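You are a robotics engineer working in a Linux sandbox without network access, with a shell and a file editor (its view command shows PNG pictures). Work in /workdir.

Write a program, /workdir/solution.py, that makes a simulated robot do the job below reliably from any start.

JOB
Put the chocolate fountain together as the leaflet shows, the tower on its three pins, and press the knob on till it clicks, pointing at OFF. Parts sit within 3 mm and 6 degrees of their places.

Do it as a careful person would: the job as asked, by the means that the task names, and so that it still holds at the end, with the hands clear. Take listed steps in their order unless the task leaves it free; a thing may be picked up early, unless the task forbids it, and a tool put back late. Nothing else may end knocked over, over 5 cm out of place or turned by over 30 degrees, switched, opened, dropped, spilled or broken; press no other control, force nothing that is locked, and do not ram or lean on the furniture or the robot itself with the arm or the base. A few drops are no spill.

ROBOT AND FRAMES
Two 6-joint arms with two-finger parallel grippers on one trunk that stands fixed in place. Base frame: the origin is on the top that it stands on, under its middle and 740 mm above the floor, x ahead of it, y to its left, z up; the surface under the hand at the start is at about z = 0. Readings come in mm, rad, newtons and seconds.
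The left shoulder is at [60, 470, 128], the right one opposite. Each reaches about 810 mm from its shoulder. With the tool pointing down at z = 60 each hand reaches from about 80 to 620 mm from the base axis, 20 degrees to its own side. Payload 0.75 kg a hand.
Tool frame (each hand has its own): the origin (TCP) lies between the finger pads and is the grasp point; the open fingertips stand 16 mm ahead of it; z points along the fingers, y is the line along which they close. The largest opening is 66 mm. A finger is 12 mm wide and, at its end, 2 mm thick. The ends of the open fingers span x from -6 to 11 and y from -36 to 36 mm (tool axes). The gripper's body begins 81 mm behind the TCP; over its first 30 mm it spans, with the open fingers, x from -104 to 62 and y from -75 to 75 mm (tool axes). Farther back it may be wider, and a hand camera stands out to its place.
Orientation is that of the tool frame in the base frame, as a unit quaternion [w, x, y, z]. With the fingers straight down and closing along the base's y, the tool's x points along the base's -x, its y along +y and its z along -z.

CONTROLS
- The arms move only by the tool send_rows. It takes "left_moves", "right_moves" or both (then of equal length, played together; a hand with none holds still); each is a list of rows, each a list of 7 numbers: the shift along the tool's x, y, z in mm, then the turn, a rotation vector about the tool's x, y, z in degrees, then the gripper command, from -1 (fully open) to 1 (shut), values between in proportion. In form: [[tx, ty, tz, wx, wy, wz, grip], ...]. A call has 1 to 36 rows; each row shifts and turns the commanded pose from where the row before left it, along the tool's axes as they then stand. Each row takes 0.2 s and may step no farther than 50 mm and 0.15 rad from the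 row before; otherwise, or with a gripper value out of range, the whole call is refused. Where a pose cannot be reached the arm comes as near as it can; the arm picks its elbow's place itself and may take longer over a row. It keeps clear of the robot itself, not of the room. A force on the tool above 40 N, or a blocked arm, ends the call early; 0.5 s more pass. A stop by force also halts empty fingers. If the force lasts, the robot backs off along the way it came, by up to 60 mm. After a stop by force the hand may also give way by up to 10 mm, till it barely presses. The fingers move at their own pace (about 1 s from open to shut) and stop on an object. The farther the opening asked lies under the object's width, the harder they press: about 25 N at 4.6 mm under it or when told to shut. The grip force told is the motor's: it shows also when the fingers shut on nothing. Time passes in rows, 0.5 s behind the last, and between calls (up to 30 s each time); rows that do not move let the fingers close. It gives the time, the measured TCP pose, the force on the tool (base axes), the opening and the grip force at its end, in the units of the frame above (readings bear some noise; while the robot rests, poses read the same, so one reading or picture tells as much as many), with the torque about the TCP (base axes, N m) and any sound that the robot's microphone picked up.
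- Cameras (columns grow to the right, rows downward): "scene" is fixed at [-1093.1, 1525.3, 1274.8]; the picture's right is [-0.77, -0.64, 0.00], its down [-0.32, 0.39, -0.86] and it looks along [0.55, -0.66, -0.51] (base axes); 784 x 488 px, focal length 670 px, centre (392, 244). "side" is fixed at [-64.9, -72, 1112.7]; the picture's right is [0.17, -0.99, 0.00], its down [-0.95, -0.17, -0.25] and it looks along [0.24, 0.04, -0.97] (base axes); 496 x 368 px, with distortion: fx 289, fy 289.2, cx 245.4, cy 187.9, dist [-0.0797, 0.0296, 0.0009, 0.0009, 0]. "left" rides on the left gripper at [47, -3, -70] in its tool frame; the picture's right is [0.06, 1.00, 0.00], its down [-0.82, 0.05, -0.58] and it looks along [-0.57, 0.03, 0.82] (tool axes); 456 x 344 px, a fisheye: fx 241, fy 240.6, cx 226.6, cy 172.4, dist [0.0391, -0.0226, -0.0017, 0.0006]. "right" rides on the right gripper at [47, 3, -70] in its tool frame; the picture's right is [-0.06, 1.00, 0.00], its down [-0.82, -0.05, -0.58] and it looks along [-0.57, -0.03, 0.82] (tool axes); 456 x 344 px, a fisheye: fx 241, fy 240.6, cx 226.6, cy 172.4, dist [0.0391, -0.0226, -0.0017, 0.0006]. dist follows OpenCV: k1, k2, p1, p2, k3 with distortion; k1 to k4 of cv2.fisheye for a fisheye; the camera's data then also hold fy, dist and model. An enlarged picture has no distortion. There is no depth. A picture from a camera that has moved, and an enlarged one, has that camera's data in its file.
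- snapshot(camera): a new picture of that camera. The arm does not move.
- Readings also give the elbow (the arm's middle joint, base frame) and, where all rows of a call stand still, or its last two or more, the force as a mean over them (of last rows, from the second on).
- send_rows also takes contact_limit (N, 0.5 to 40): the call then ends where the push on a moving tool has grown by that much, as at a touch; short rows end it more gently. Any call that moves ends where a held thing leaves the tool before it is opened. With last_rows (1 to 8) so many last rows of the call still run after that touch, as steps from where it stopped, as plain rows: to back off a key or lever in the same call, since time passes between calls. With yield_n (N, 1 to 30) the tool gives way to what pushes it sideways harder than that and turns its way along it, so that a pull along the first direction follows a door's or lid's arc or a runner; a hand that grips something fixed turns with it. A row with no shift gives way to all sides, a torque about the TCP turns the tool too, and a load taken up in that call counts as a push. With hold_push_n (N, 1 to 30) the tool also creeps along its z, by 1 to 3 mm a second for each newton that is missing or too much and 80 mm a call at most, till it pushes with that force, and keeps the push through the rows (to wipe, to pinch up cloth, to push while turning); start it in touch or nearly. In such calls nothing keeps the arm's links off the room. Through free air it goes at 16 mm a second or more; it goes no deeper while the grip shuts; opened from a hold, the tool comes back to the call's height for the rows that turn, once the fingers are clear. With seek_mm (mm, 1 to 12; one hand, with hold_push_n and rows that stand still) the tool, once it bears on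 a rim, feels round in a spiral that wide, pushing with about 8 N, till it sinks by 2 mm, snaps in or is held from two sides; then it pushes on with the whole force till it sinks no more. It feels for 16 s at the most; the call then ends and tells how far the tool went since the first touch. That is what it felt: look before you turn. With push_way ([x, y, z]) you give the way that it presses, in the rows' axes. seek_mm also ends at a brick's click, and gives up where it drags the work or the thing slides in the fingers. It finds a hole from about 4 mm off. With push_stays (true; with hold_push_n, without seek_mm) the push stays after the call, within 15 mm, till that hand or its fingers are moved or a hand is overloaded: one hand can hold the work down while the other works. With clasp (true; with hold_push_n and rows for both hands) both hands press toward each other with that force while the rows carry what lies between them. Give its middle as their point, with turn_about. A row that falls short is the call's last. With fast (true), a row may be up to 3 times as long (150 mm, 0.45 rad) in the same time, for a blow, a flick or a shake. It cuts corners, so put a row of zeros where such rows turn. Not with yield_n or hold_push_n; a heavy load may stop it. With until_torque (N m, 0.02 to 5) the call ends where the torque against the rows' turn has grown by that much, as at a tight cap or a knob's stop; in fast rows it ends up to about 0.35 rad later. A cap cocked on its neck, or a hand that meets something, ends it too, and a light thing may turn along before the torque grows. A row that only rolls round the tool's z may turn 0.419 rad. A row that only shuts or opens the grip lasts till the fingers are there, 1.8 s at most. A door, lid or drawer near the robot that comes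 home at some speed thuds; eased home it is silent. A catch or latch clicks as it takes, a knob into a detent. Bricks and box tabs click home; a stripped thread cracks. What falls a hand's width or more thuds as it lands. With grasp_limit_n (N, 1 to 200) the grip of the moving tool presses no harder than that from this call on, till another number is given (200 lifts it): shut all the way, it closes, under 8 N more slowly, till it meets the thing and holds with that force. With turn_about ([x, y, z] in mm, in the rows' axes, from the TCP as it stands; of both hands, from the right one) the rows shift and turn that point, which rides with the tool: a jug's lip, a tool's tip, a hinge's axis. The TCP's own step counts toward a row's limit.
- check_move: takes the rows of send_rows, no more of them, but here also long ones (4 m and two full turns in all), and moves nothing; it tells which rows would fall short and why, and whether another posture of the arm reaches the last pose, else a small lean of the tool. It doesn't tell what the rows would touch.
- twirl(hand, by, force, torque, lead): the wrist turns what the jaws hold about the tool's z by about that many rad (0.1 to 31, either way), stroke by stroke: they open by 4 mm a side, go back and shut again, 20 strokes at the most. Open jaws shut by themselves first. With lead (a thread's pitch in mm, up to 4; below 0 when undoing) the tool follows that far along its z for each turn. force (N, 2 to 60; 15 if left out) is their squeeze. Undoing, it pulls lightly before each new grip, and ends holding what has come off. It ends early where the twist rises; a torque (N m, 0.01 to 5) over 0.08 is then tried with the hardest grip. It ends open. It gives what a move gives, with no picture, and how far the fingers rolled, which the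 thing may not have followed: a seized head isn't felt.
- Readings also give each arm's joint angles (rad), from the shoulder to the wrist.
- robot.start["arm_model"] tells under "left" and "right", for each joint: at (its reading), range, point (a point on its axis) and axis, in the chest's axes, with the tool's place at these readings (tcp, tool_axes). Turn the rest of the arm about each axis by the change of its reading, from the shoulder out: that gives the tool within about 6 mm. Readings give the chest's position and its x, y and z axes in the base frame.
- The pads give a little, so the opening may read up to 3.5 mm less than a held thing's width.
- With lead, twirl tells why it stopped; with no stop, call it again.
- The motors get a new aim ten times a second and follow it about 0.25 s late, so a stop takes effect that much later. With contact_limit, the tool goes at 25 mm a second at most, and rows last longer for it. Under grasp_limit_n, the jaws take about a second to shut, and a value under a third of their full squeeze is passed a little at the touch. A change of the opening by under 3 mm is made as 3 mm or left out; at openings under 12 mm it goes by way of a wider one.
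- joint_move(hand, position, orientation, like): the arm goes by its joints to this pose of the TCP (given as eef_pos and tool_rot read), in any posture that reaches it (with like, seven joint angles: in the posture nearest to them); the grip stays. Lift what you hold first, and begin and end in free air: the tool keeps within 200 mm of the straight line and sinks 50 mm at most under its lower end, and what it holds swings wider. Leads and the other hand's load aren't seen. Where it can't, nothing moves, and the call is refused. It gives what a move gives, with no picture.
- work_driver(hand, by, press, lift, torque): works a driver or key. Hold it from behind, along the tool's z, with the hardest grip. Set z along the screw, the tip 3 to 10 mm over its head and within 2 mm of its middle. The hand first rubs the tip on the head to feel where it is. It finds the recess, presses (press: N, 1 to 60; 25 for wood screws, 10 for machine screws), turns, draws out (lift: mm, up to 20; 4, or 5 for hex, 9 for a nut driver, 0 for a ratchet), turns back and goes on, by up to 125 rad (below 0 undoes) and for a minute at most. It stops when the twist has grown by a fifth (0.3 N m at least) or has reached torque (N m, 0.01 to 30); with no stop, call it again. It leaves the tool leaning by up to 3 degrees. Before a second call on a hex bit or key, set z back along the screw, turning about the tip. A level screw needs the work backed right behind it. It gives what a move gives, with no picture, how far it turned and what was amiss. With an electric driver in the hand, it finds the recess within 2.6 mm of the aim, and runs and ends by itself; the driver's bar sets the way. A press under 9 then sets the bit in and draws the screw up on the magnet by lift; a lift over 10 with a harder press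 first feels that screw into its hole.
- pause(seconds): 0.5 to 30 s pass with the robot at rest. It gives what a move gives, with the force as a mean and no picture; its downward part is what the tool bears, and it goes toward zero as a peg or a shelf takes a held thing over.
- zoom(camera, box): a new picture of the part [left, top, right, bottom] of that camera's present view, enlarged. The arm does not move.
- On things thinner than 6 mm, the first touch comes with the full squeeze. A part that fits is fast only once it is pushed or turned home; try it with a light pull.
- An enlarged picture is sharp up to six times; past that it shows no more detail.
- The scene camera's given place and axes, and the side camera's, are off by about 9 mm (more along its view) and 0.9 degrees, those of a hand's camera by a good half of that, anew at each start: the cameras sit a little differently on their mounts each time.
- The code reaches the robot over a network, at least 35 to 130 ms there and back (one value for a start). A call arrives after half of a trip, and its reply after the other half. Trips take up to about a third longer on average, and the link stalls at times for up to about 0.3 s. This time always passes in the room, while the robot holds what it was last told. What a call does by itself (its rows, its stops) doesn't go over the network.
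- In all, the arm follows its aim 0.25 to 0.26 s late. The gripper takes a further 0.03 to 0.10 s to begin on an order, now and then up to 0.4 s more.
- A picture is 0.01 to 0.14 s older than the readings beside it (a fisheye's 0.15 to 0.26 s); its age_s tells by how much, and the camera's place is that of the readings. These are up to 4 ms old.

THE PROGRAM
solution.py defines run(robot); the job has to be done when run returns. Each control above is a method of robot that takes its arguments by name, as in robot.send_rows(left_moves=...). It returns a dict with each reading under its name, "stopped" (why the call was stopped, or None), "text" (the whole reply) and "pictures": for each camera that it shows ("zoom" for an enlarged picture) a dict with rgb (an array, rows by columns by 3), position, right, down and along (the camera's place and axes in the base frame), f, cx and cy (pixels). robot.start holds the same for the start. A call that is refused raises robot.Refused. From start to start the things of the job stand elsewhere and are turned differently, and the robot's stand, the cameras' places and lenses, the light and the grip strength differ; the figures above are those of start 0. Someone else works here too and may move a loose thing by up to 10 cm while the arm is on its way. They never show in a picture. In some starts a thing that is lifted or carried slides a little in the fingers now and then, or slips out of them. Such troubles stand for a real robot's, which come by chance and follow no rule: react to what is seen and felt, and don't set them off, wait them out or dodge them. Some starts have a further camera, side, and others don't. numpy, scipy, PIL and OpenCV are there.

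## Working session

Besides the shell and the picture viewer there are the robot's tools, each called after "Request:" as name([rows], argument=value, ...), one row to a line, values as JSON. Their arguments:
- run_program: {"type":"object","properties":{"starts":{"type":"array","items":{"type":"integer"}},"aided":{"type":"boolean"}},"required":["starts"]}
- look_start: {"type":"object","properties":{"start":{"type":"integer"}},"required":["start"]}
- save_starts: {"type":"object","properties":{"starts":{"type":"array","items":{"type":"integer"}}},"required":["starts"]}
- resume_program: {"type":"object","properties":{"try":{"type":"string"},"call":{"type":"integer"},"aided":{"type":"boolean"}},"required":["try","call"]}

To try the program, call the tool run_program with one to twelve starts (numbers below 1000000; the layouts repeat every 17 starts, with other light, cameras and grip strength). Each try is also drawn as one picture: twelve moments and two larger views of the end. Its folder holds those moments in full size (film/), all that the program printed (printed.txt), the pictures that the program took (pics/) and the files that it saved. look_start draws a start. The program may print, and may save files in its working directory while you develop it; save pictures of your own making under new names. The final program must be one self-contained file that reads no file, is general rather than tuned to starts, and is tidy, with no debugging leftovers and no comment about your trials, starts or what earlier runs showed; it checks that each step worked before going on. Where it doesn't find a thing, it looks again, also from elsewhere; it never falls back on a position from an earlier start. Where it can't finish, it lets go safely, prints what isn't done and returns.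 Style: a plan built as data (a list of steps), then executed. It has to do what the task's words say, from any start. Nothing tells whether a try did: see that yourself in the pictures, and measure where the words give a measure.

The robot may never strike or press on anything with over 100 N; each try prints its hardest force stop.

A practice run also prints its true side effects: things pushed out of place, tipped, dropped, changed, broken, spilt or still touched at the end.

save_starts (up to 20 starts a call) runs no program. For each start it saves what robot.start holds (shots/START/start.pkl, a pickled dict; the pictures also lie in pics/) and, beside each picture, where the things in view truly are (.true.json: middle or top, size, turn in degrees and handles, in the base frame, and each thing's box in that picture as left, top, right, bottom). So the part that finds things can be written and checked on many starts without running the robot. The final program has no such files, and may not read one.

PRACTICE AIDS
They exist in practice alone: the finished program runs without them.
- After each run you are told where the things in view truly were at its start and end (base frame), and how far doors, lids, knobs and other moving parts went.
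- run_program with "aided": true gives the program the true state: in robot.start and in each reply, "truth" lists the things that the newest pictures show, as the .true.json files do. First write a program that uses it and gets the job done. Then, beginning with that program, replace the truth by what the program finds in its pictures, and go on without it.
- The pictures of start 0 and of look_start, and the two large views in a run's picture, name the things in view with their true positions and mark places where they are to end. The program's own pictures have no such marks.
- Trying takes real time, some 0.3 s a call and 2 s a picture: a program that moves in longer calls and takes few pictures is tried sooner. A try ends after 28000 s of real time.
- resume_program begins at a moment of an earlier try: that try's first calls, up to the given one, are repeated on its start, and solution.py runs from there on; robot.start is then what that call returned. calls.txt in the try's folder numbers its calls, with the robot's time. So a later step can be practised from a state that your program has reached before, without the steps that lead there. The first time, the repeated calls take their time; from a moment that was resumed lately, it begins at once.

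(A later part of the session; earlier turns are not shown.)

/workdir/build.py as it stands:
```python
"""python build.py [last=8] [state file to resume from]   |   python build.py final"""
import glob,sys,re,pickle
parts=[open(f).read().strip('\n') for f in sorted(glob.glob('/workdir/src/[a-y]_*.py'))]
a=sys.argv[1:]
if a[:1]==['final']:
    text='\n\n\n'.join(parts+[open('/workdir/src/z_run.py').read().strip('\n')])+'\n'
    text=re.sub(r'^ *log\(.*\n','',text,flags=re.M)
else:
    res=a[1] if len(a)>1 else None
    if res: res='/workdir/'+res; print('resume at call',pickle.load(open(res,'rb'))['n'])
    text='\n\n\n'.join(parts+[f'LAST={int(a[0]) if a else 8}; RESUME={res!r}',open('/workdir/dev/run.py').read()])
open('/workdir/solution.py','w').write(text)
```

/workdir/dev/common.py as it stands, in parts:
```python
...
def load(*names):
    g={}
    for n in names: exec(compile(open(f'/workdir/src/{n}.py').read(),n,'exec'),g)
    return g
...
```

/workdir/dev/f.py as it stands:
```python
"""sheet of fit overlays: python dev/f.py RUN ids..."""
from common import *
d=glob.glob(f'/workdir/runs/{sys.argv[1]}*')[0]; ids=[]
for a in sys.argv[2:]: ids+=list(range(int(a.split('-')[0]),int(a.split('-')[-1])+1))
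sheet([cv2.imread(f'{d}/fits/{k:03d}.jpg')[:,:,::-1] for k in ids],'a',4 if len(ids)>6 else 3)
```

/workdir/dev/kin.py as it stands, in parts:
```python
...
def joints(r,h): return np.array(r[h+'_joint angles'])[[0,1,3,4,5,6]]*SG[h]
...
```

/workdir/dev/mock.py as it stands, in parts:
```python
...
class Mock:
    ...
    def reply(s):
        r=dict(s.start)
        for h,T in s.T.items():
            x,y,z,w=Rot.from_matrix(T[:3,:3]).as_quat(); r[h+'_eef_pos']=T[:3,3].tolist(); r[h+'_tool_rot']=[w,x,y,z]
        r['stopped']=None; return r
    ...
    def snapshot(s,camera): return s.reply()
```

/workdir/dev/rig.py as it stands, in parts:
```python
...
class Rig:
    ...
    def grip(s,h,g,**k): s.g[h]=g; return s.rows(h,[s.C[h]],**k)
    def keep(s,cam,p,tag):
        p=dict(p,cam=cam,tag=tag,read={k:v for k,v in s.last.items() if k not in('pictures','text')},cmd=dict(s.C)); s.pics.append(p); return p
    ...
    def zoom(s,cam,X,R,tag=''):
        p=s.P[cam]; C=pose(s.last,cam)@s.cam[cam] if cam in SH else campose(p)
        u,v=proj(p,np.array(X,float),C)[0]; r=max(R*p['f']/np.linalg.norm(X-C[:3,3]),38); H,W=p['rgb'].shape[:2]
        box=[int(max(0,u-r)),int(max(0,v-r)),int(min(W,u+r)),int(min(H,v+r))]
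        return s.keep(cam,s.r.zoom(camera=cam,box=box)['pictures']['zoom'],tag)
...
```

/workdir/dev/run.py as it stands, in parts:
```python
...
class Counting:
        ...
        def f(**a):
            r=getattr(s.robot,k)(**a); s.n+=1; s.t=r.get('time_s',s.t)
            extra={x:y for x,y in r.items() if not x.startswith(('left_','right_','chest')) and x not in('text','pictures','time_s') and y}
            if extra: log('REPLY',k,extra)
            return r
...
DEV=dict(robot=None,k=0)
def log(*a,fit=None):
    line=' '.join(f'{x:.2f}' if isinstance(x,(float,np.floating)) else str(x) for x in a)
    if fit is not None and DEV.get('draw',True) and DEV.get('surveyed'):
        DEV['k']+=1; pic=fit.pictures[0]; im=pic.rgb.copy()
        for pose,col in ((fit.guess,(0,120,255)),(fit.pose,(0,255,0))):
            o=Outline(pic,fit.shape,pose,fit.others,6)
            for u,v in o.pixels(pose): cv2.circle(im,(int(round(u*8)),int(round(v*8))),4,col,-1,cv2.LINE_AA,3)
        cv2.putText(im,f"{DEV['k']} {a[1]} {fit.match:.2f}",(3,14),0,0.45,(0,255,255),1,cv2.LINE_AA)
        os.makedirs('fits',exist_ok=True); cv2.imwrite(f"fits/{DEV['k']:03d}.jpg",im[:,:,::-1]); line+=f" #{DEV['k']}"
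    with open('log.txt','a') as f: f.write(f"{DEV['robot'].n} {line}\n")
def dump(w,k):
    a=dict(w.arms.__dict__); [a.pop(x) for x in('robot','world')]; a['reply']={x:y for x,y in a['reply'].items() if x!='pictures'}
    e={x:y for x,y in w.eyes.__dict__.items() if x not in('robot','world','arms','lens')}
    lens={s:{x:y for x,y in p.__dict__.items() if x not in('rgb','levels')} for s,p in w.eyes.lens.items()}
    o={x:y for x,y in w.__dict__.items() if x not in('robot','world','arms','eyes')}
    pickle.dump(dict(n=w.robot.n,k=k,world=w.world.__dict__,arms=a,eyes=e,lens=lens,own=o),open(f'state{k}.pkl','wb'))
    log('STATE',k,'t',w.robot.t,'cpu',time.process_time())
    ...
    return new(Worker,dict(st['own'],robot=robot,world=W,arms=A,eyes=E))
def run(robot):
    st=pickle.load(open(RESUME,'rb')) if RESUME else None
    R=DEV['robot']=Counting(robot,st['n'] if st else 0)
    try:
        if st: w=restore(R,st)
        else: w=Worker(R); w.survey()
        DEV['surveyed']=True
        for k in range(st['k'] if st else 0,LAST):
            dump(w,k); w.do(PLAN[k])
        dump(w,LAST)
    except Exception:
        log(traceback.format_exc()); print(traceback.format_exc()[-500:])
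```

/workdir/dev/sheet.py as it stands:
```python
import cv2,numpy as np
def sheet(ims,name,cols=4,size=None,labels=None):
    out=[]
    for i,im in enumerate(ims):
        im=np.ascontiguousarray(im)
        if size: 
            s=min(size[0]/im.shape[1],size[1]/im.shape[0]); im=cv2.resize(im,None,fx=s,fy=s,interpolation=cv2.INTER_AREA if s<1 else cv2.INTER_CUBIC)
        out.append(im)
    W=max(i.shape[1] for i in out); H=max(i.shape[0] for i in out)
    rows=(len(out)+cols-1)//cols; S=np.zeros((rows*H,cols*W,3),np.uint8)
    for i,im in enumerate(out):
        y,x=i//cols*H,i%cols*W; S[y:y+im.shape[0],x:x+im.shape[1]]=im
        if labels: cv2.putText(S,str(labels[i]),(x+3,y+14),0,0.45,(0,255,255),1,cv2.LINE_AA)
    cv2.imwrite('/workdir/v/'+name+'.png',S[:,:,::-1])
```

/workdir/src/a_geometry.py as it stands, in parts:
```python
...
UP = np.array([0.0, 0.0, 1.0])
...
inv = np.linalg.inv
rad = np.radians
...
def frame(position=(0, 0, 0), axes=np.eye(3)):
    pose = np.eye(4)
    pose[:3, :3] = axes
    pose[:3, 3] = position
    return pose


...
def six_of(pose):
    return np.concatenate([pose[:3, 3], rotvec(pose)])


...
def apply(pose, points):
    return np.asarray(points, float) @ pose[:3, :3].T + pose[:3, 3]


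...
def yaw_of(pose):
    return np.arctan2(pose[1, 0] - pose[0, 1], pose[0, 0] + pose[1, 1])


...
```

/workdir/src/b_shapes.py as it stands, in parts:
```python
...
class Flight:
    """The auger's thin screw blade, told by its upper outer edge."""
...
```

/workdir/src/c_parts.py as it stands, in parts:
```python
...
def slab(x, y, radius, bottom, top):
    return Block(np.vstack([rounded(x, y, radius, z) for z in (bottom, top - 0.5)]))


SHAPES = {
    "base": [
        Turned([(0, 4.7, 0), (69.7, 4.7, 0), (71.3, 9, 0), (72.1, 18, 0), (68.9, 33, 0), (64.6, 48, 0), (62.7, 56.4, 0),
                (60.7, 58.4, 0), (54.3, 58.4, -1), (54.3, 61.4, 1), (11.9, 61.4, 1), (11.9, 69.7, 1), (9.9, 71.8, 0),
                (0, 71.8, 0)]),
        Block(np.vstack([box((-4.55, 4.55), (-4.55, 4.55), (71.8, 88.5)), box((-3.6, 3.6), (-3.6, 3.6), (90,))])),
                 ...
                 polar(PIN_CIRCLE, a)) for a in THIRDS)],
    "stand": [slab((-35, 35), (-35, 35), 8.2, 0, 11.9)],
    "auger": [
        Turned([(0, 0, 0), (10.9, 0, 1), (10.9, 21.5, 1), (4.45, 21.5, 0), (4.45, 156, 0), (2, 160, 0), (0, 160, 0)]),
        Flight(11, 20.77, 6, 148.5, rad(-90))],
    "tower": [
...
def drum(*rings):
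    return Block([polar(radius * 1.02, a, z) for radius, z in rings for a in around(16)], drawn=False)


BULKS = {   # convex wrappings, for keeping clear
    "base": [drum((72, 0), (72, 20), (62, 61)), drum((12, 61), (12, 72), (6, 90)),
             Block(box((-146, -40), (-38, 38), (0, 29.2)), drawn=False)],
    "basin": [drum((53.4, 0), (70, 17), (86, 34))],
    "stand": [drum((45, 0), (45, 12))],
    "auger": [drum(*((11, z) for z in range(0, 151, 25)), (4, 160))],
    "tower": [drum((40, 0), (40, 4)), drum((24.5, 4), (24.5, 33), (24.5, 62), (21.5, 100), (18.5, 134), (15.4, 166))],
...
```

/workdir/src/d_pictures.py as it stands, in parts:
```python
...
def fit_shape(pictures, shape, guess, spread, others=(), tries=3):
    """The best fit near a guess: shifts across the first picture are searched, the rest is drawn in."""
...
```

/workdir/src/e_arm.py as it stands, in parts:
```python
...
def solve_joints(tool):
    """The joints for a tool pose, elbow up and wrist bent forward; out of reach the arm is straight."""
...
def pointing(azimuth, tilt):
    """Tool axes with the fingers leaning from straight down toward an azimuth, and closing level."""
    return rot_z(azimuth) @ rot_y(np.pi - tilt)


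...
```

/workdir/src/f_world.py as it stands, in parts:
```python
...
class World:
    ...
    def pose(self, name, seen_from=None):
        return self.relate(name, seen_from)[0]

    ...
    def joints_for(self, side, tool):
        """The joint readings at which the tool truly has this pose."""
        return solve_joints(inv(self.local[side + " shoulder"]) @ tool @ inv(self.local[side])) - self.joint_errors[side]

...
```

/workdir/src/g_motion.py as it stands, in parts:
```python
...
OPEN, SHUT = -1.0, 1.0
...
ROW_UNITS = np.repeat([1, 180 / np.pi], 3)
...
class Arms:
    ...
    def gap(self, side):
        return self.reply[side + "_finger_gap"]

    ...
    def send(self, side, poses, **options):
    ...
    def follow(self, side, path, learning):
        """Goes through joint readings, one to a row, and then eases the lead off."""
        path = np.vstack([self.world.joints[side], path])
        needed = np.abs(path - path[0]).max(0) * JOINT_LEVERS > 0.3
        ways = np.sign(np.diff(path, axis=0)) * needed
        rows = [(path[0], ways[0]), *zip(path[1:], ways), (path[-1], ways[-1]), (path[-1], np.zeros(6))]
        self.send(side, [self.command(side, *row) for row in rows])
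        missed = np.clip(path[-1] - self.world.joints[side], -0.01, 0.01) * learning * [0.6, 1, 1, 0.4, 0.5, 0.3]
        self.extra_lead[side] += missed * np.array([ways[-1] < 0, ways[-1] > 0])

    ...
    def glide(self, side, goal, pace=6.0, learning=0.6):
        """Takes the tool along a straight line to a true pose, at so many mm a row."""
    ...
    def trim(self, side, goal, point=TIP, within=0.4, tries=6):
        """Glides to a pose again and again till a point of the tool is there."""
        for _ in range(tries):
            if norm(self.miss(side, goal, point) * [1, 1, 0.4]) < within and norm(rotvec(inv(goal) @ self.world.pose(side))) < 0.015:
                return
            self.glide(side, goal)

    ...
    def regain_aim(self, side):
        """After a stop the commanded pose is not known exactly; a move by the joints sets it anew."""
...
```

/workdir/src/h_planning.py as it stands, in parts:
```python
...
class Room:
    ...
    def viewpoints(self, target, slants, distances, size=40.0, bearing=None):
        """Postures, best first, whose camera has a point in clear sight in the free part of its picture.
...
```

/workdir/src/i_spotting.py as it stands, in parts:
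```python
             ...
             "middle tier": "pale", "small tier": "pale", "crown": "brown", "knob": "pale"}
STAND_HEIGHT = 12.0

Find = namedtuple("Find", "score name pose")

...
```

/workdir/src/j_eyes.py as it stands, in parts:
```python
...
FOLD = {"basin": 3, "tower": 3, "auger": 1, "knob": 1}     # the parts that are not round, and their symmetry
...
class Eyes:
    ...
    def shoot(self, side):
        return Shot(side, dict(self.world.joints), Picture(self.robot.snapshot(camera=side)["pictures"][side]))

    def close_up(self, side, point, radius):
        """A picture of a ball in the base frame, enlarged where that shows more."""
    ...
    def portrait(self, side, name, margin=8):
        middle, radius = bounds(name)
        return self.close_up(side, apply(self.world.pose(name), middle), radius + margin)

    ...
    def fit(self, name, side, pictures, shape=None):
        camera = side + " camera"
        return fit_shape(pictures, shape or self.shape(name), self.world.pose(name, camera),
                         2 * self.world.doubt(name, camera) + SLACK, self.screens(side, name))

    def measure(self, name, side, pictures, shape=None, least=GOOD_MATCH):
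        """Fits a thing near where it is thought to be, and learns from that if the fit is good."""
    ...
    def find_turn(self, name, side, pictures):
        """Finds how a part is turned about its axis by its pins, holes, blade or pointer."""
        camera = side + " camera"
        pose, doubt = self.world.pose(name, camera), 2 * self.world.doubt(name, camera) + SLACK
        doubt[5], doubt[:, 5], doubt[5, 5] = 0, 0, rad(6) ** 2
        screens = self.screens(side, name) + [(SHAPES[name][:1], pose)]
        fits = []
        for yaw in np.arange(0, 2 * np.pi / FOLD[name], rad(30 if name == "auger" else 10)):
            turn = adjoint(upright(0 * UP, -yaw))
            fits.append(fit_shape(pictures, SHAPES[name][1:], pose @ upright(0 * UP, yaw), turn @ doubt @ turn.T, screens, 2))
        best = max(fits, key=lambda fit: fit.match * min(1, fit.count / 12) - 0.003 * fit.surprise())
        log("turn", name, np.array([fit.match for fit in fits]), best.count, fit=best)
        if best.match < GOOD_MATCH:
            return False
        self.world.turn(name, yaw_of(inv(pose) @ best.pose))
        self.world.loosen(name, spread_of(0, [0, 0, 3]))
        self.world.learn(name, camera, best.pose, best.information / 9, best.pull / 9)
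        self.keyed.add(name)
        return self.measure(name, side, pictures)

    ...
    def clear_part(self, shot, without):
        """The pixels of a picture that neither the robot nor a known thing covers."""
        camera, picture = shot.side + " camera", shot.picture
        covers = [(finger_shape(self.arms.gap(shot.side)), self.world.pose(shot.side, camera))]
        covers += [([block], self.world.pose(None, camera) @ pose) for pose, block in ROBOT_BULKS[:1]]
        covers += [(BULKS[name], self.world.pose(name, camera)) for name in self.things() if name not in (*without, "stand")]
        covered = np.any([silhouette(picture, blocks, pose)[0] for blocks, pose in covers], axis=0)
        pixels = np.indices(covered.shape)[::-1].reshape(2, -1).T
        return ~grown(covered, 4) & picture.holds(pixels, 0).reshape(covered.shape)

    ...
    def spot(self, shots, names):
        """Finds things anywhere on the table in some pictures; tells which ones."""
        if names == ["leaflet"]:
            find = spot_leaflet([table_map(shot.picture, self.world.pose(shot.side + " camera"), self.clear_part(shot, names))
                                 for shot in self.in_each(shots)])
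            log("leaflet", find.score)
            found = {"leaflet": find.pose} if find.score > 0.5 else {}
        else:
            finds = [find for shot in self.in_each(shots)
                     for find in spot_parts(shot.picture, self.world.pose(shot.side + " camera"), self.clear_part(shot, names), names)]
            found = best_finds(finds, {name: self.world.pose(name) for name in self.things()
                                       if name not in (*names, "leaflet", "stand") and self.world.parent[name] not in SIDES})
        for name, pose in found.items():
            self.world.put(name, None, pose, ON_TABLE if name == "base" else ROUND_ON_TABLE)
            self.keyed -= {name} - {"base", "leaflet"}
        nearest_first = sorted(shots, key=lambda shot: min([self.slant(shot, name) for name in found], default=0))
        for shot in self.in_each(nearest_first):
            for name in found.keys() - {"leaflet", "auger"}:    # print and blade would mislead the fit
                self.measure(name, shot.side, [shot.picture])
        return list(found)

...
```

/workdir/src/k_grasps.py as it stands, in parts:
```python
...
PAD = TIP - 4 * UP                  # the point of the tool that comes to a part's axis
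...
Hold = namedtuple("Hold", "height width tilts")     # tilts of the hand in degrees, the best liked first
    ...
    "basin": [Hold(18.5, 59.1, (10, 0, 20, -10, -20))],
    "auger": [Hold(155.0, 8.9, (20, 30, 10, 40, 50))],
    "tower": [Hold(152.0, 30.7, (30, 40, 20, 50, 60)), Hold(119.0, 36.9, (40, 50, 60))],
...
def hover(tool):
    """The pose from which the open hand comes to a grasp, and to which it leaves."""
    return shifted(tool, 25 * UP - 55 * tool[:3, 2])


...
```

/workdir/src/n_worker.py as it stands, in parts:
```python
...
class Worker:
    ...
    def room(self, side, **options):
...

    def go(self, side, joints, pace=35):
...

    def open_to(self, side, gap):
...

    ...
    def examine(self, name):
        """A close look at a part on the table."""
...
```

View /workdir/v/a.png

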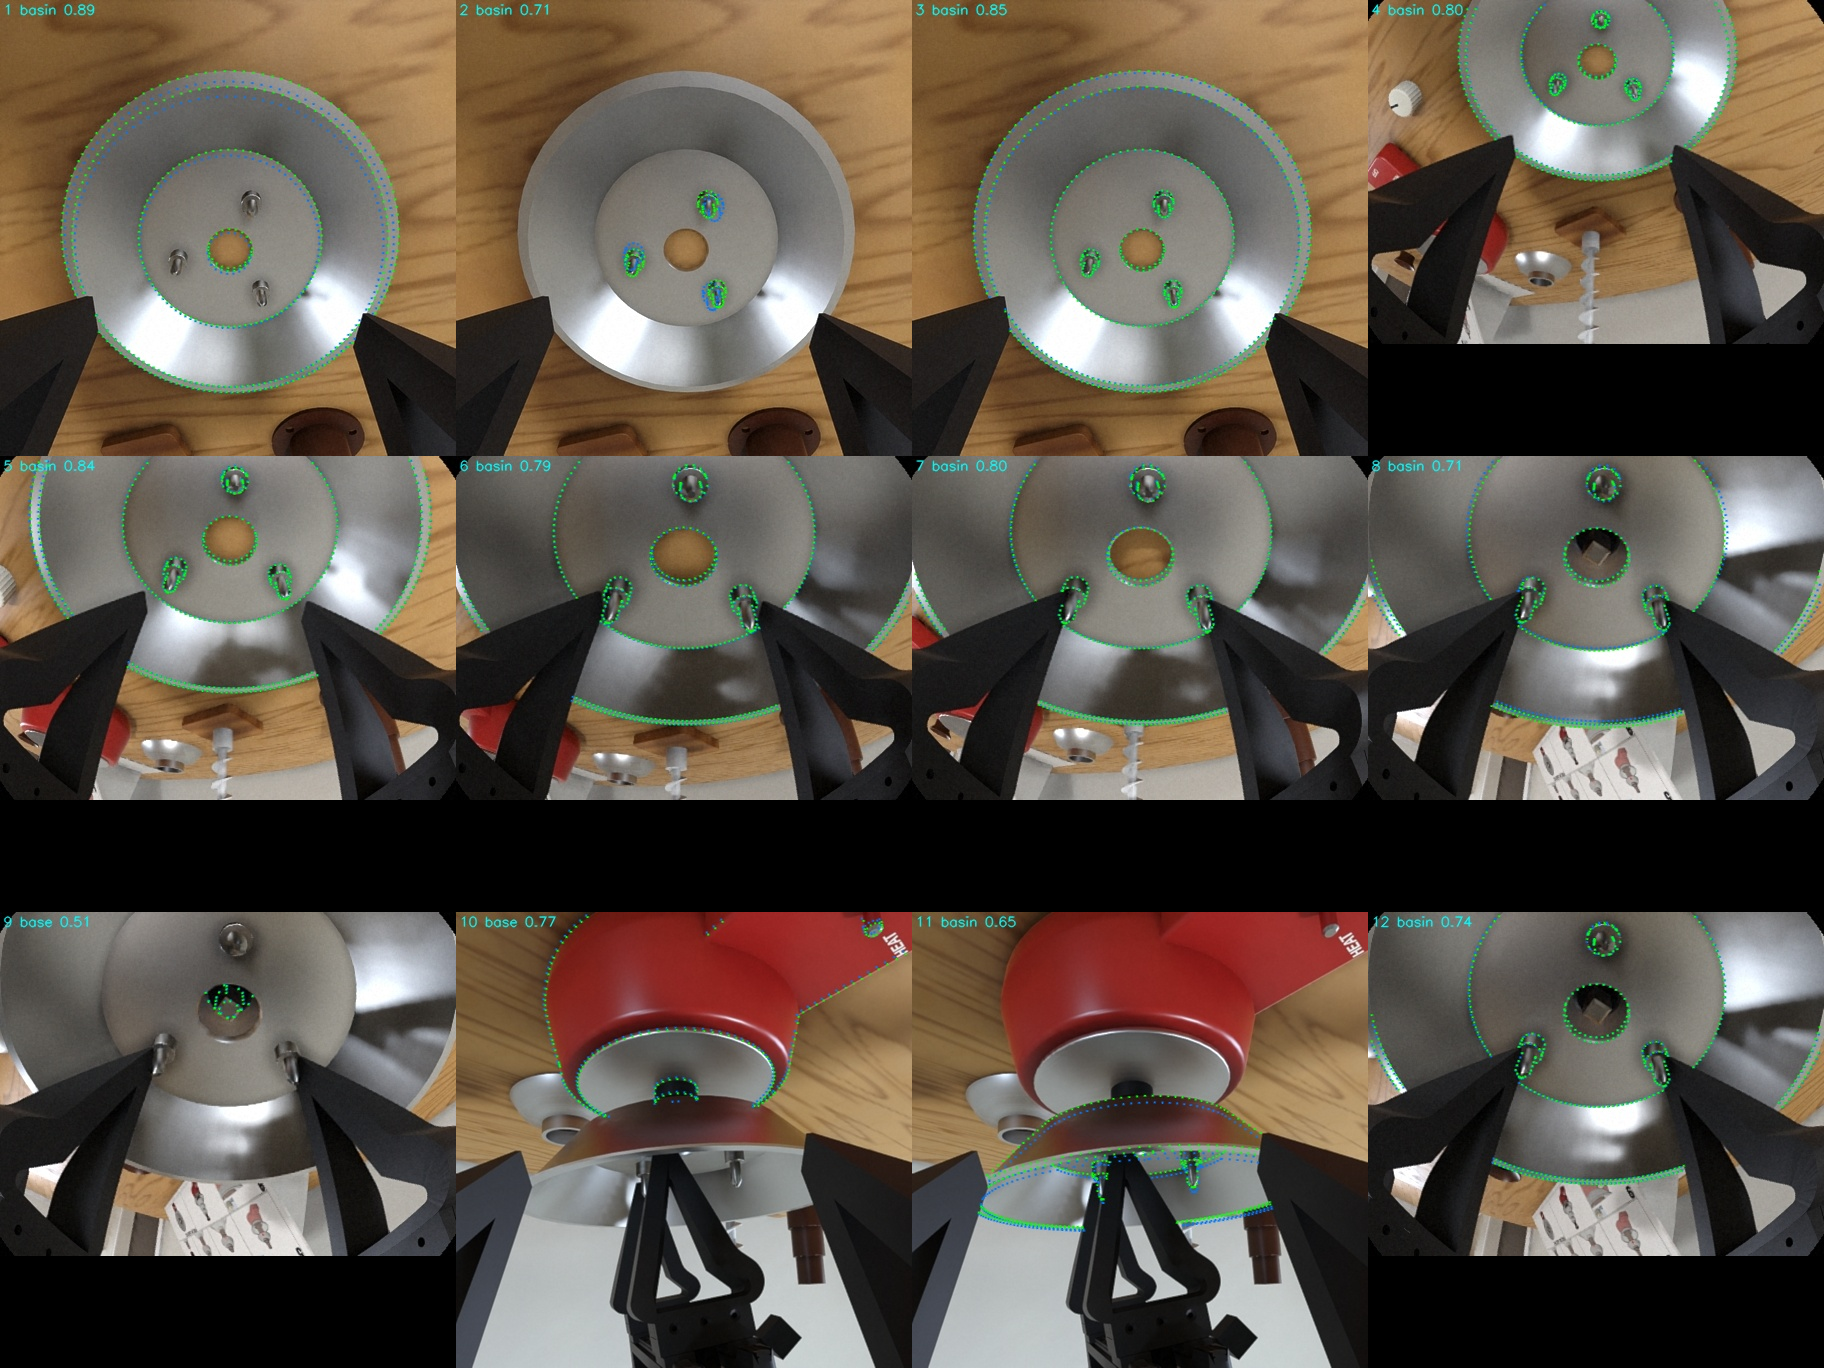

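```bash
cd /workdir && ls runs/014_start13/film | tail -4; python - <<'E'
import sys; sys.path.insert(0,'dev')
from common import *
d='runs/014_start13'
ims=[cv2.imread(f'{d}/fits/{k:03d}.jpg')[:,:,::-1] for k in (36,38,39,40)]
fs=sorted(glob.glob(d+'/film/*'))
ims+=[cv2.imread(f)[:,:,::-1] for f in fs[-2:]]
print([i.shape for i in ims])
sheet(ims,'a',3,size=(640,520))
E
sed -i 's/not x.startswith((.left_.,.right_.,.chest.)) and/not x.startswith(("left_","right_","chest")) and "allow a turn" not in x and/' dev/run.py; grep -c "allow a turn" dev/run.py
```

```text
08_116s.png
09_133s.png
10_154s.png
11_168s.png
[(456, 456, 3), (456, 456, 3), (456, 456, 3), (344, 456, 3), (400, 640, 3), (400, 640, 3)]
1
```

View /workdir/v/a.png

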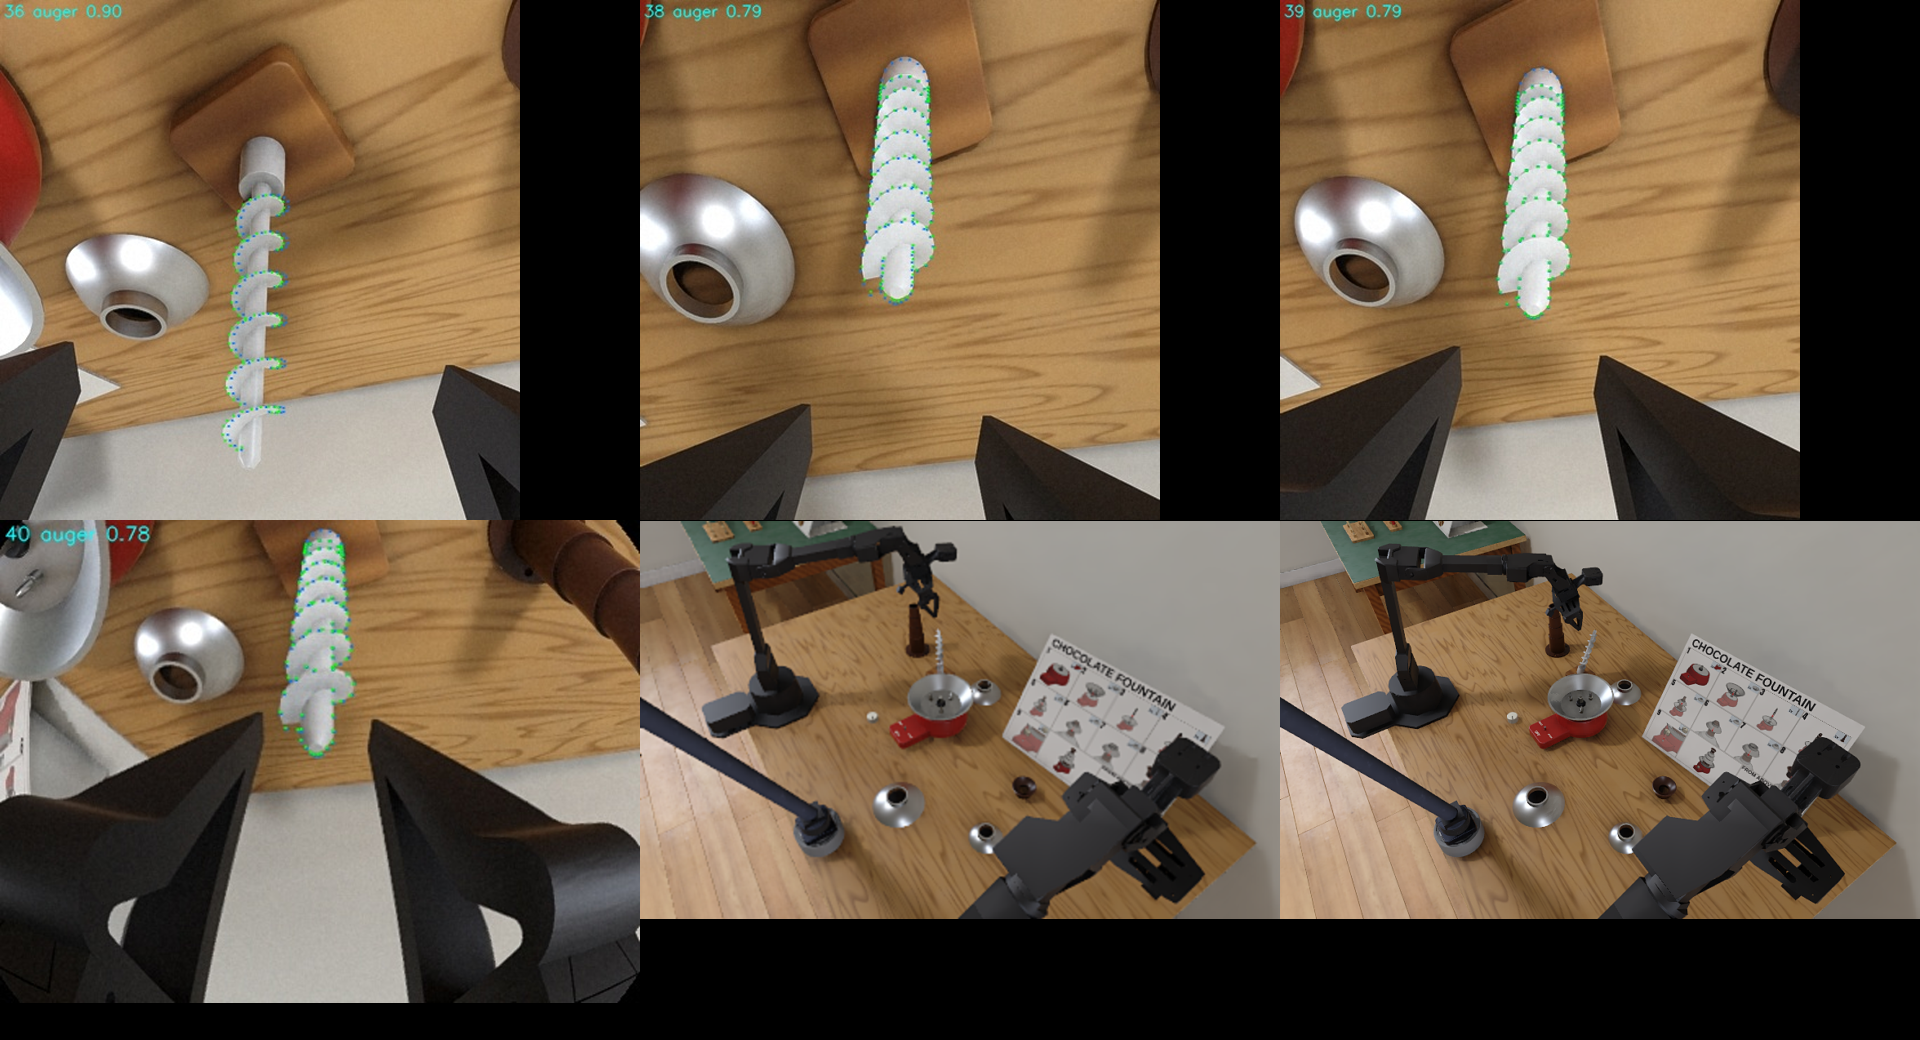

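```bash
cd /workdir && sed -i "s|open('/workdir/dev/run.py').read()\])|open('/workdir/dev/run.py').read(),open('/workdir/dev/over.py').read()])|" build.py && cat > dev/over.py <<'E'
def do(self,step):
    name='auger'; self.examine(name); W=self.world; side='left'
    log('auger yaw',np.degrees(yaw_of(W.pose(name))))
    shots=[]
    for height,tilt in ((135,20),(141,45),(125,45),(157,0)):
        axes=pointing(rad(-20)-yaw_of(W.pose(name)),rad(tilt)); g=frame(height*UP-axes@PAD,axes)
        self.go(side,W.joints_for(side,hover(W.pose(name)@g))); self.open_to(side,44)
        self.eyes.measure(name,side,[self.eyes.portrait(side,name)])
        if not shots:
            self.go('right',next(self.room('right',other_postures=[W.joints[side],W.joints_for(side,W.pose(name)@g)]).viewpoints(apply(W.pose(name),(0,0,140)),(85,75,65),(280,330,380),40,rad(-20))))
        self.arms.glide(side,W.pose(name)@g); self.arms.trim(side,W.pose(name)@g,PAD,0.7,3)
        log('before',six_of(inv(g)@W.pose(side,name))*ROW_UNITS)
        self.arms.grip[side]=SHUT
        try: self.arms.send(side,[self.arms.aim[side]]*6,grasp_limit_n=5); log('gap soft',self.arms.gap(side)); self.arms.send(side,[self.arms.aim[side]]*3,grasp_limit_n=200)
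        except Trouble as e: log(e)
        log('gap',height,tilt,self.arms.gap(side),self.arms.reply['left_gripper_force'])
        shots+=[self.eyes.shoot(side).picture.rgb,self.eyes.close_up('right',apply(W.pose(name),(0,0,140)),45).rgb]
        pickle.dump(shots,open('shots.pkl','wb'))
        self.open_to(side,44); self.arms.regain_aim(side); self.arms.glide(side,hover(W.pose(side)))
Worker.do=do
E
python build.py 2 runs/014_start13/state1.pkl
```

```text
resume at call 66
```

Request:
resume_program(try="runs/014_start13", call=66)

```text
start 13: the program ran to its end; ended at 155 s after 7 calls; force stops 0; side effects: none; picture: runs/015_start13/film.png
truly, at the start (base frame, mm): fountain basin middle [322.0, 412.0, 17.0], turned 57.0 degrees; fountain auger middle [503.0, 306.0, 92.0], turned -82.0 degrees; fountain tower middle [508.0, 455.0, 83.0], turned 17.0 degrees; large fountain tier middle [183.0, -22.0, 19.0], turned 12.0 degrees; middle fountain tier middle [571.0, 171.0, 17.0], turned -72.0 degrees; small fountain tier middle [304.0, -206.0, 15.0], turned 24.0 degrees; fountain crown middle [449.0, -160.0, 14.0], turned -20.0 degrees; fountain knob middle [251.0, 256.0, 9.0], turned -21.0 degrees; auger stand middle [503.0, 306.0, 13.0], turned -82.0 degrees; fountain base middle [373.0, 150.0, 45.0], turned -90.0 degrees; leaflet middle [645.0, -181.0, 133.0], turned -79.0 degrees
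truly, at the end (base frame, mm): fountain basin middle [410.0, 149.0, 79.0], turned 30.0 degrees; fountain auger middle [503.0, 306.0, 92.0], turned -82.0 degrees; fountain tower middle [508.0, 455.0, 83.0], turned 17.0 degrees; large fountain tier middle [183.0, -22.0, 19.0], turned 12.0 degrees; middle fountain tier middle [571.0, 171.0, 17.0], turned -72.0 degrees; small fountain tier middle [304.0, -206.0, 15.0], turned 24.0 degrees; fountain crown middle [449.0, -160.0, 14.0], turned -20.0 degrees; fountain knob middle [251.0, 256.0, 9.0], turned -21.0 degrees; auger stand middle [503.0, 306.0, 13.0], turned -82.0 degrees; fountain base middle [373.0, 150.0, 45.0], turned -90.0 degrees
 in run
    dump(w,k); w.do(PLAN[k])
               ~~~~^^^^^^^^^
  File "solution.py", line 1621, in do
    self.go('right',next(self.room('right',other_postures=[W.joints[side],W.joints_for(side,W.pose(name)@g)]).viewpoints(apply(W.pose(name),(0,0,140)),(85,75,65),(280,330,380),40,rad(-20))))
                    ~~~~^^^^^^^^^^^^^^^^^^^^^^^^^^^^^^^^^^^^^^^^^^^^^^^^^^^^^^^^^^^^^^^^^^^^^^^^^^^^^^^^^^^^^^^^^^^^^^^^^^^^^^^^^^^^^^^^^^^^^^^^^^^^^^^^^^^^^^^^^^^^^^^^^^^^^^^^^^^^^^^^^^^^^
StopIteration
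```

```bash
cd /workdir && python - <<'E'
s=open('dev/over.py').read()
a=s.index("        if not shots:"); b=s.index("        self.arms.glide(side,W.pose(name)@g);")
s=s[:a]+s[b:]
s=s.replace("self.eyes.close_up('right',apply(W.pose(name),(0,0,140)),45).rgb","scene(self,apply(W.pose(name),(0,0,140)),30)")
open('dev/over.py','w').write(s)
s=open('dev/run.py').read()
s=s.replace("def run(robot):","""def scene(w,point,half):
    if 'scene' not in DEV: DEV['scene']=w.robot.snapshot(camera='scene')['pictures']['scene']
    p=DEV['scene']; d=point-p['position']; u=p['cx']+p['f']*(d@p['right'])/(d@p['along']); v=p['cy']+p['f']*(d@p['down'])/(d@p['along'])
    return w.robot.zoom(camera='scene',box=[int(u-half),int(v-half),int(u+half),int(v+half)])['pictures']['zoom']['rgb']
def run(robot):""").replace("print(traceback.format_exc()[-500:])","print(traceback.format_exc().splitlines()[-1][:200])")
open('dev/run.py','w').write(s)
E
python build.py 2 runs/014_start13/state1.pkl
```

```text
resume at call 66
```

Request:
resume_program(try="runs/014_start13", call=66)

```text
start 13: the program ran to its end; ended at 244 s after 54 calls; force stops 0; side effects: none; picture: runs/016_start13/film.png
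truly, at the start (base frame, mm): fountain basin middle [322.0, 412.0, 17.0], turned 57.0 degrees; fountain auger middle [503.0, 306.0, 92.0], turned -82.0 degrees; fountain tower middle [508.0, 455.0, 83.0], turned 17.0 degrees; large fountain tier middle [183.0, -22.0, 19.0], turned 12.0 degrees; middle fountain tier middle [571.0, 171.0, 17.0], turned -72.0 degrees; small fountain tier middle [304.0, -206.0, 15.0], turned 24.0 degrees; fountain crown middle [449.0, -160.0, 14.0], turned -20.0 degrees; fountain knob middle [251.0, 256.0, 9.0], turned -21.0 degrees; auger stand middle [503.0, 306.0, 13.0], turned -82.0 degrees; fountain base middle [373.0, 150.0, 45.0], turned -90.0 degrees; leaflet middle [645.0, -181.0, 133.0], turned -79.0 degrees
truly, at the end (base frame, mm): fountain basin middle [410.0, 149.0, 79.0], turned 30.0 degrees; fountain auger middle [503.0, 305.0, 92.0], turned -82.0 degrees; fountain tower middle [508.0, 455.0, 83.0], turned 17.0 degrees; large fountain tier middle [183.0, -22.0, 19.0], turned 12.0 degrees; middle fountain tier middle [571.0, 171.0, 17.0], turned -72.0 degrees; small fountain tier middle [304.0, -206.0, 15.0], turned 24.0 degrees; fountain crown middle [449.0, -160.0, 14.0], turned -20.0 degrees; fountain knob middle [251.0, 256.0, 9.0], turned -21.0 degrees; auger stand middle [503.0, 305.0, 13.0], turned -82.0 degrees; fountain base middle [373.0, 150.0, 45.0], turned -90.0 degrees
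```

```bash
cd /workdir && cut -c1-150 runs/016_start13/log.txt | tail -32; python - <<'E'
import sys; sys.path.insert(0,'dev')
from common import *
sheet(pickle.load(open('runs/016_start13/shots.pkl','rb')),'a',4,size=(456,400))
E
```

```text
66 STATE 1 t 0 cpu 0.32
70 turn auger [0.88 0.88 0.88 0.88 0.83 0.79 0.76 0.46 0.49 0.8  0.84 0.85] 115 #1
70 measure auger left True 0.85 219 0.90 [ 0.26 -0.68 -0.92  0.13  0.13 -2.75] #2
70 auger yaw 28.73
73 measure auger left True 0.78 142 0.80 [ 0.34 -0.21 -0.94 -0.14 -0.    0.2 ] #3
77 before [ 0.32  0.64  1.   -0.17  0.16  0.15]
78 gap soft 20.90
79 gap 135 20 20.00 32.10
87 measure auger left True 0.83 125 0.90 [ 0.26 -1.21 -0.54 -0.04 -0.05 -1.16] #4
91 before [ 1.37 -1.31  0.24  0.16  0.22 -0.04]
92 gap soft 20.90
93 gap 141 45 20.00 30.50
100 measure auger left True 0.81 151 0.30 [ 0.4  -0.63 -0.16  0.   -0.01 -0.3 ] #5
101 before [ 0.67 -0.01  0.27 -0.03  0.27  0.1 ]
102 gap soft 20.90
103 gap 125 45 20.00 32.20
110 measure auger left True 0.74 128 1.40 [-1.33  0.09 -0.41  0.01 -0.15  0.4 ] #6
113 before [-0.34  0.12  1.46  0.03  0.18  0.05]
114 gap soft 16.80
115 REPLY send_rows {'stopped': 'stopped in row 3 (left hand): the held thing left the tool; the commanded pose is now the measured one', 'stopped in 
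115 the left arm stopped short: stopped in row 3 (left hand): the held thing left the tool; the commanded pose is now the measured one
115 gap 157 0 0.00 0.70
120 STATE 2 t 244.00 cpu 1.78
```

View /workdir/v/a.png

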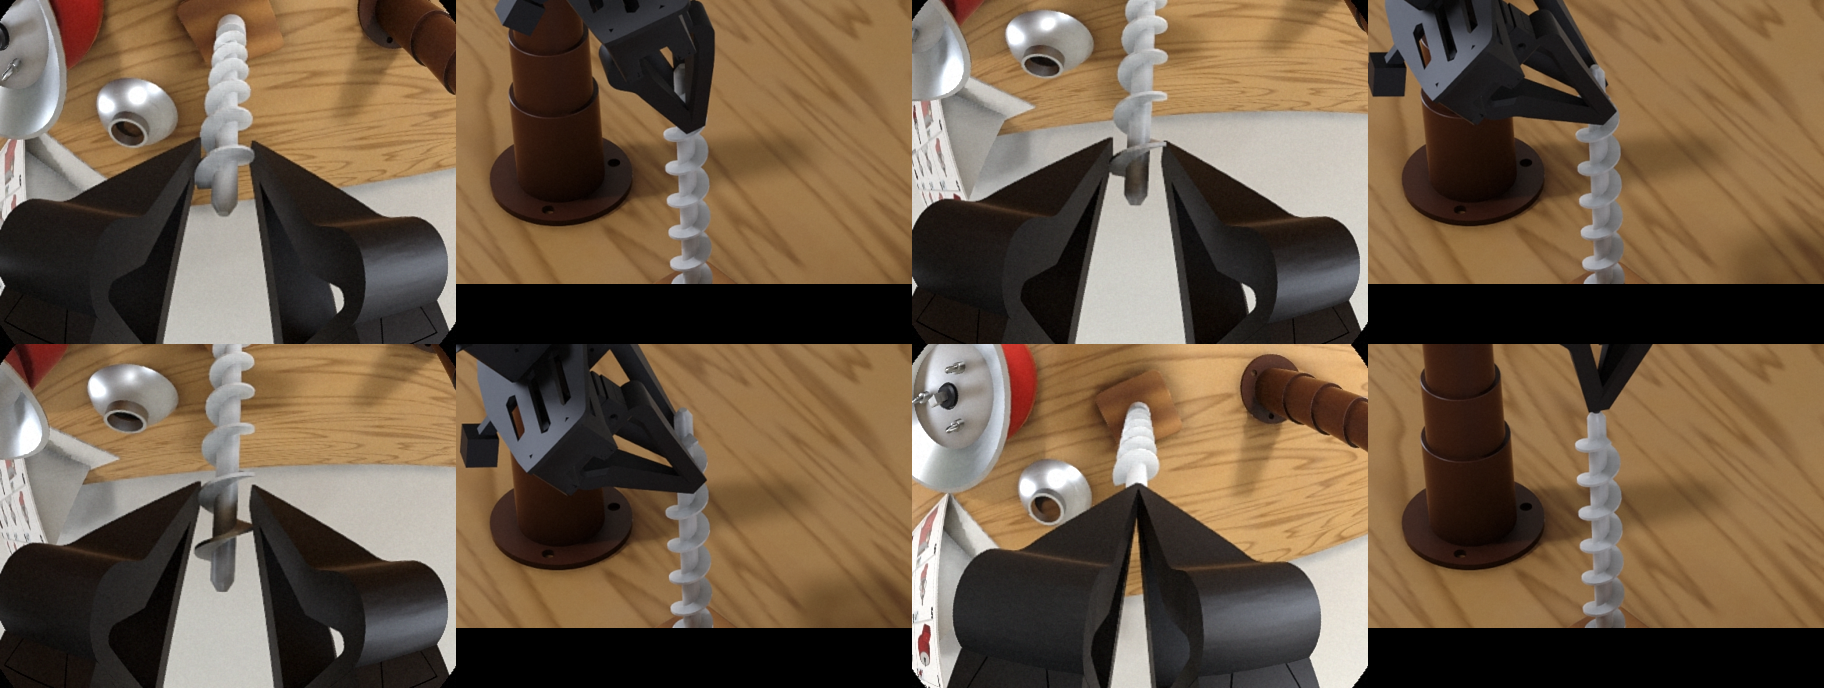

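```bash
cd /workdir; : > dev/over.py; ls runs/016_start13/pics | head -8; cat runs/016_start13/pics/*zoom.json | head -c 600; echo; cat >> dev/common.py <<'E'
def loadpic(f):
    d=json.load(open(f.replace('.png','.json'))); d['rgb']=cv2.imread(f)[:,:,::-1]; return d
E
sed -n 1,60p dev/calib.py | cut -c1-170 | head -50
```

```text
085_zoom.json
085_zoom.png
090_zoom.json
090_zoom.png
094_zoom.json
094_zoom.png
102_left.json
102_left.png
{"position": [252.7, 4.0, 181.3], "right": [-0.6598, 0.747, 0.0814], "down": [0.197, 0.0675, 0.9781], "along": [0.7251, 0.6614, -0.1917], "f": 414.6, "cx": 228.0, "cy": 368.2, "age_s": 0.241}{"position": [335.7, 400.0, 233.5], "right": [0.5306, 0.8434, 0.0846], "down": [0.2728, -0.2645, 0.9251], "along": [0.8026, -0.4677, -0.3703], "f": 468.1, "cx": 229.4, "cy": 375.1, "age_s": 0.192}{"position": [422.3, 329.2, 283.9], "right": [0.3527, 0.9317, 0.0869], "down": [0.5128, -0.27, 0.815], "along": [0.7828, -0.2429, -0.5729], "f": 418.6, "cx": 221.6, "cy": 392.1, "age_s": 0.196}{"position": [-2.7, 
from common import *
from scipy.spatial import cKDTree
G=load('a_geometry','b_shapes','c_parts','d_pictures'); globals().update(G)
def raw(shape,eye,step): return np.vstack([s.edges(eye,step)[0] for s in shape])
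def calibrate(build,dims,fixed,views,widths=(4,3,2.2,1.5,1.5,1.1,1.1,1.1,1.1),sig=2.0,verbose=True):
    """views: list of dict(pics, pose, guess, spread, others, [arg])"""
    keys=[k for k in dims if k not in fixed]; K=len(keys); d0=dict(dims)
    B=lambda d,v: build(d,v['arg']) if 'arg' in v else build(d)
    for width in widths:
        H=np.eye(K)/sig**2; g=np.array([d0[k]-dims[k] for k in keys])/sig**2; ms=[]
        for v in views:
            shape=B(dims,v); pert=[B({**dims,k:dims[k]+1e-4},v) for k in keys]
            f=Fit(v['pics'],shape,v['guess'],v['spread'],v.get('others',()),v['pose']).settle([width]); v['pose']=f.pose; ms.append(f.match)
            Js=[];rs=[];ws=[]
            for o in f.outlines():
                eye=inv(f.pose)[:3,3]; step=np.clip(5*norm(eye)/o.picture.f[0],0.8,8)
                n=o.normals(f.pose); px=o.pixels(f.pose)
                J=np.einsum('nik,ni->nk',o.rates(f.pose),n)
                r0=raw(shape,eye,step); idx=cKDTree(r0).query(o.points)[1]; Jd=[]
                for s in pert:
                    r1=raw(s,eye,step)
                    P=r1[idx] if len(r1)==len(r0) and np.abs(r1-r0).max()<0.01 else r1[cKDTree(r1).query(o.points)[1]]
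                    j=((o.picture.project(apply(f.pose,P))-px)*n).sum(1)/1e-4; j[norm(P-o.points,axis=1)>0.01]=0; Jd.append(j)
                off,w=o.find_edges(f.pose,0,int(3*width)+2)
                near=w*np.exp(-0.5*(off/width)**2); tot=near.sum(1)
                Js.append(np.hstack([J,np.array(Jd).T])); rs.append((near*off).sum(1)/(tot+1e-9)); ws.append(tot/(tot+.25)/(2*width)**2)
            if not Js: continue
            J=np.vstack(Js); r=np.concatenate(rs); w=np.concatenate(ws)
            A=J.T@(J*w[:,None]); b=J.T@(w*r); A[:6,:6]+=f.prior; b[:6]-=f.prior@six_of(inv(f.guess)@f.pose)
            S=np.linalg.solve(A[:6,:6],np.column_stack([A[:6,6:],b[:6]]))
            H+=A[6:,6:]-A[6:,:6]@S[:,:-1]; g+=b[6:]-A[6:,:6]@S[:,-1]
        d=np.linalg.solve(H,g)
        for k,x in zip(keys,d): dims[k]+=x
    sd=np.sqrt(np.diag(inv(H)))
    if verbose: print('  match',np.array(ms)); print('  '+', '.join(f'{k}={dims[k]:.2f}({s:.2f})' for k,s in zip(keys,sd)))
    return dims
class D(dict):
    __getattr__=dict.__getitem__
def tier_b(d):
    d=D(d); s=[(d.R+(d.rc-d.R)*t, d.zn*t+d.b*4*t*(1-t)*(1+d.b2*(t-.5)),0) for t in (.2,.4,.6,.8)]
    return [Turned([(d.R-4,0,0),(d.R,0,1),*s,(d.rc,d.zn,1),(d.rc,d.H,1),(d.ri,d.H,1),(d.ri,d.zi,1)])]
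def basin_b(d):
    d=D(d)
    return [Turned([(d.rh,0,1),(d.r0,0,1),(d.R,d.H,1),(d.Ri,d.H,1),(d.rf,d.zf,1),(d.rh,d.zf,1)])]+[Turned([(0,d.zf,0),(d.p1,d.zf,1),(d.p1,d.z1,1),(d.p2,d.z1,0),(d.p2,d.z2
def tower_b(d):
    d=D(d)
    return [Turned([(d.ri,0,1),(d.R,0,1),(d.R,d.z0,1),(d.r1,d.z0,0),(d.r1,d.z1,1),(d.r2,d.z1,0),(d.r2,d.z2,1),(d.r3,d.z2,0),(d.r3,d.z3,1),(d.r4,d.z3,0),(d.r4,d.H,1),(d.ri
def crown_b(d):
    d=D(d); return [Turned([(16.5,0,0),(d.r0,0,1),(d.r0,d.z0,0),(d.R,d.H,1),(d.Ri,d.H,1),(d.ri,d.zi,1),(d.ri,12,0),(16.5,12,0)])]
def knob_b(d):
```

```bash
cd /workdir && python - <<'E'
s=open('src/c_parts.py').read()
s=s.replace('''    "stand": [slab((-35, 35), (-35, 35), 8.2, 0, 11.9)],
''','')
s=s.replace("Flight(11, 20.77, 6, 148.5, rad(-90))","Flight(11, 20.77, 6, 147.3, rad(-90))")
s=s.replace('''BOARD = ''','''STAND_HEIGHT = 12.0
STAND = slab((-35, 35), (-35, 35), 8.2, -STAND_HEIGHT, 0.4)     # in the frame of the auger on it
BOARD = ''',1)
s=s.replace('''    "auger": [drum(*((11, z) for z in range(0, 151, 25)), (4, 160))],''','''    "auger": [drum(*((11, z) for z in range(0, 151, 25)), (2, 160))],''')
open('src/c_parts.py','w').write(s)
s=open('src/i_spotting.py').read()
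s=s.replace("STAND_HEIGHT = 12.0\n","")
open('src/i_spotting.py','w').write(s)
s=open('src/j_eyes.py').read()
s=s.replace('''        fits = []
        for yaw in np.arange(0, 2 * np.pi / FOLD[name], rad(30 if name == "auger" else 10)):''','''        marks, fits = SHAPES[name][1:] + [STAND] * (name == "auger"), []
        for yaw in np.arange(0, 2 * np.pi / FOLD[name], rad(15 if name == "auger" else 10)):''')
s=s.replace("fits.append(fit_shape(pictures, SHAPES[name][1:], pose","fits.append(fit_shape(pictures, marks, pose")
s=s.replace("best.information / 9, best.pull / 9)","best.information, best.pull)")
s=s.replace('''name not in (*without, "stand")]''','''name not in without]''').replace('''(*names, "leaflet", "stand")''','''(*names, "leaflet")''')
open('src/j_eyes.py','w').write(s)
s=open('src/k_grasps.py').read()
s=s.replace('Hold(155.0, 8.9, (20, 30, 10, 40, 50))','Hold(130.0, 21.0, (20, 30, 10, 40, 50))')
open('src/k_grasps.py','w').write(s)
s=open('src/g_motion.py').read()
s=s.replace('''        missed = np.clip(path[-1]''','''        log("follow", side, data=dict(side=side, path=path, ways=ways[-1], read=self.world.joints[side], aim=solve_joints(inv(self.shoulder[side]) @ self.aim[side]), lead=self.extra_lead[side].copy(), held=[n for n, p in self.world.parent.items() if p == side and n in BULKS]))
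        missed = np.clip(path[-1]''')
open('src/g_motion.py','w').write(s)
s=open('dev/run.py').read()
s=s.replace("def log(*a,fit=None):\n","""def keep(name,x):
    with open(name,'ab') as f: pickle.dump(x,f)
def log(*a,fit=None,data=None):
    if data is not None: return keep('moves.pkl',dict(data,n=DEV['robot'].n))
""")
s=s.replace("""        os.makedirs('fits'""","""        key=lambda sh: next((n for n in SHAPES if SHAPES[n][0] is sh[0]),None) or (2*(sh[0].corners[:,1].min()+0.2),len(sh))
        keep('fits.pkl',dict(k=DEV['k'],name=a[1],kind=a[0],side=a[2] if a[0]=='measure' else None,jpg=cv2.imencode('.jpg',pic.rgb,[cv2.IMWRITE_JPEG_QUALITY,97])[1],f=pic.f,centre=pic.centre,bend=pic.bend,pose=fit.pose,guess=fit.guess,prior=fit.prior,match=fit.match,others=[(key(sh),P) for sh,P in fit.others]))
        os.makedirs('fits'""")
s=s.replace("""    with open('log.txt','a')""","""    if a[0]=='measure' and a[3] and a[6]<12: line='. '+line
    with open('log.txt','a')""")
open('dev/run.py','w').write(s)
E
cat > dev/l.sh <<'E'
#!/bin/bash
# short log: dev/l.sh RUN [from-pattern]
sed -n "/${2:-STATE}/,\$p" /workdir/runs/$1*/log.txt | grep -v '^[0-9]* \. ' | cut -c1-${W:-150}
E
chmod +x dev/l.sh; python build.py 8 runs/014_start13/state1.pkl
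```

```text
resume at call 66
```

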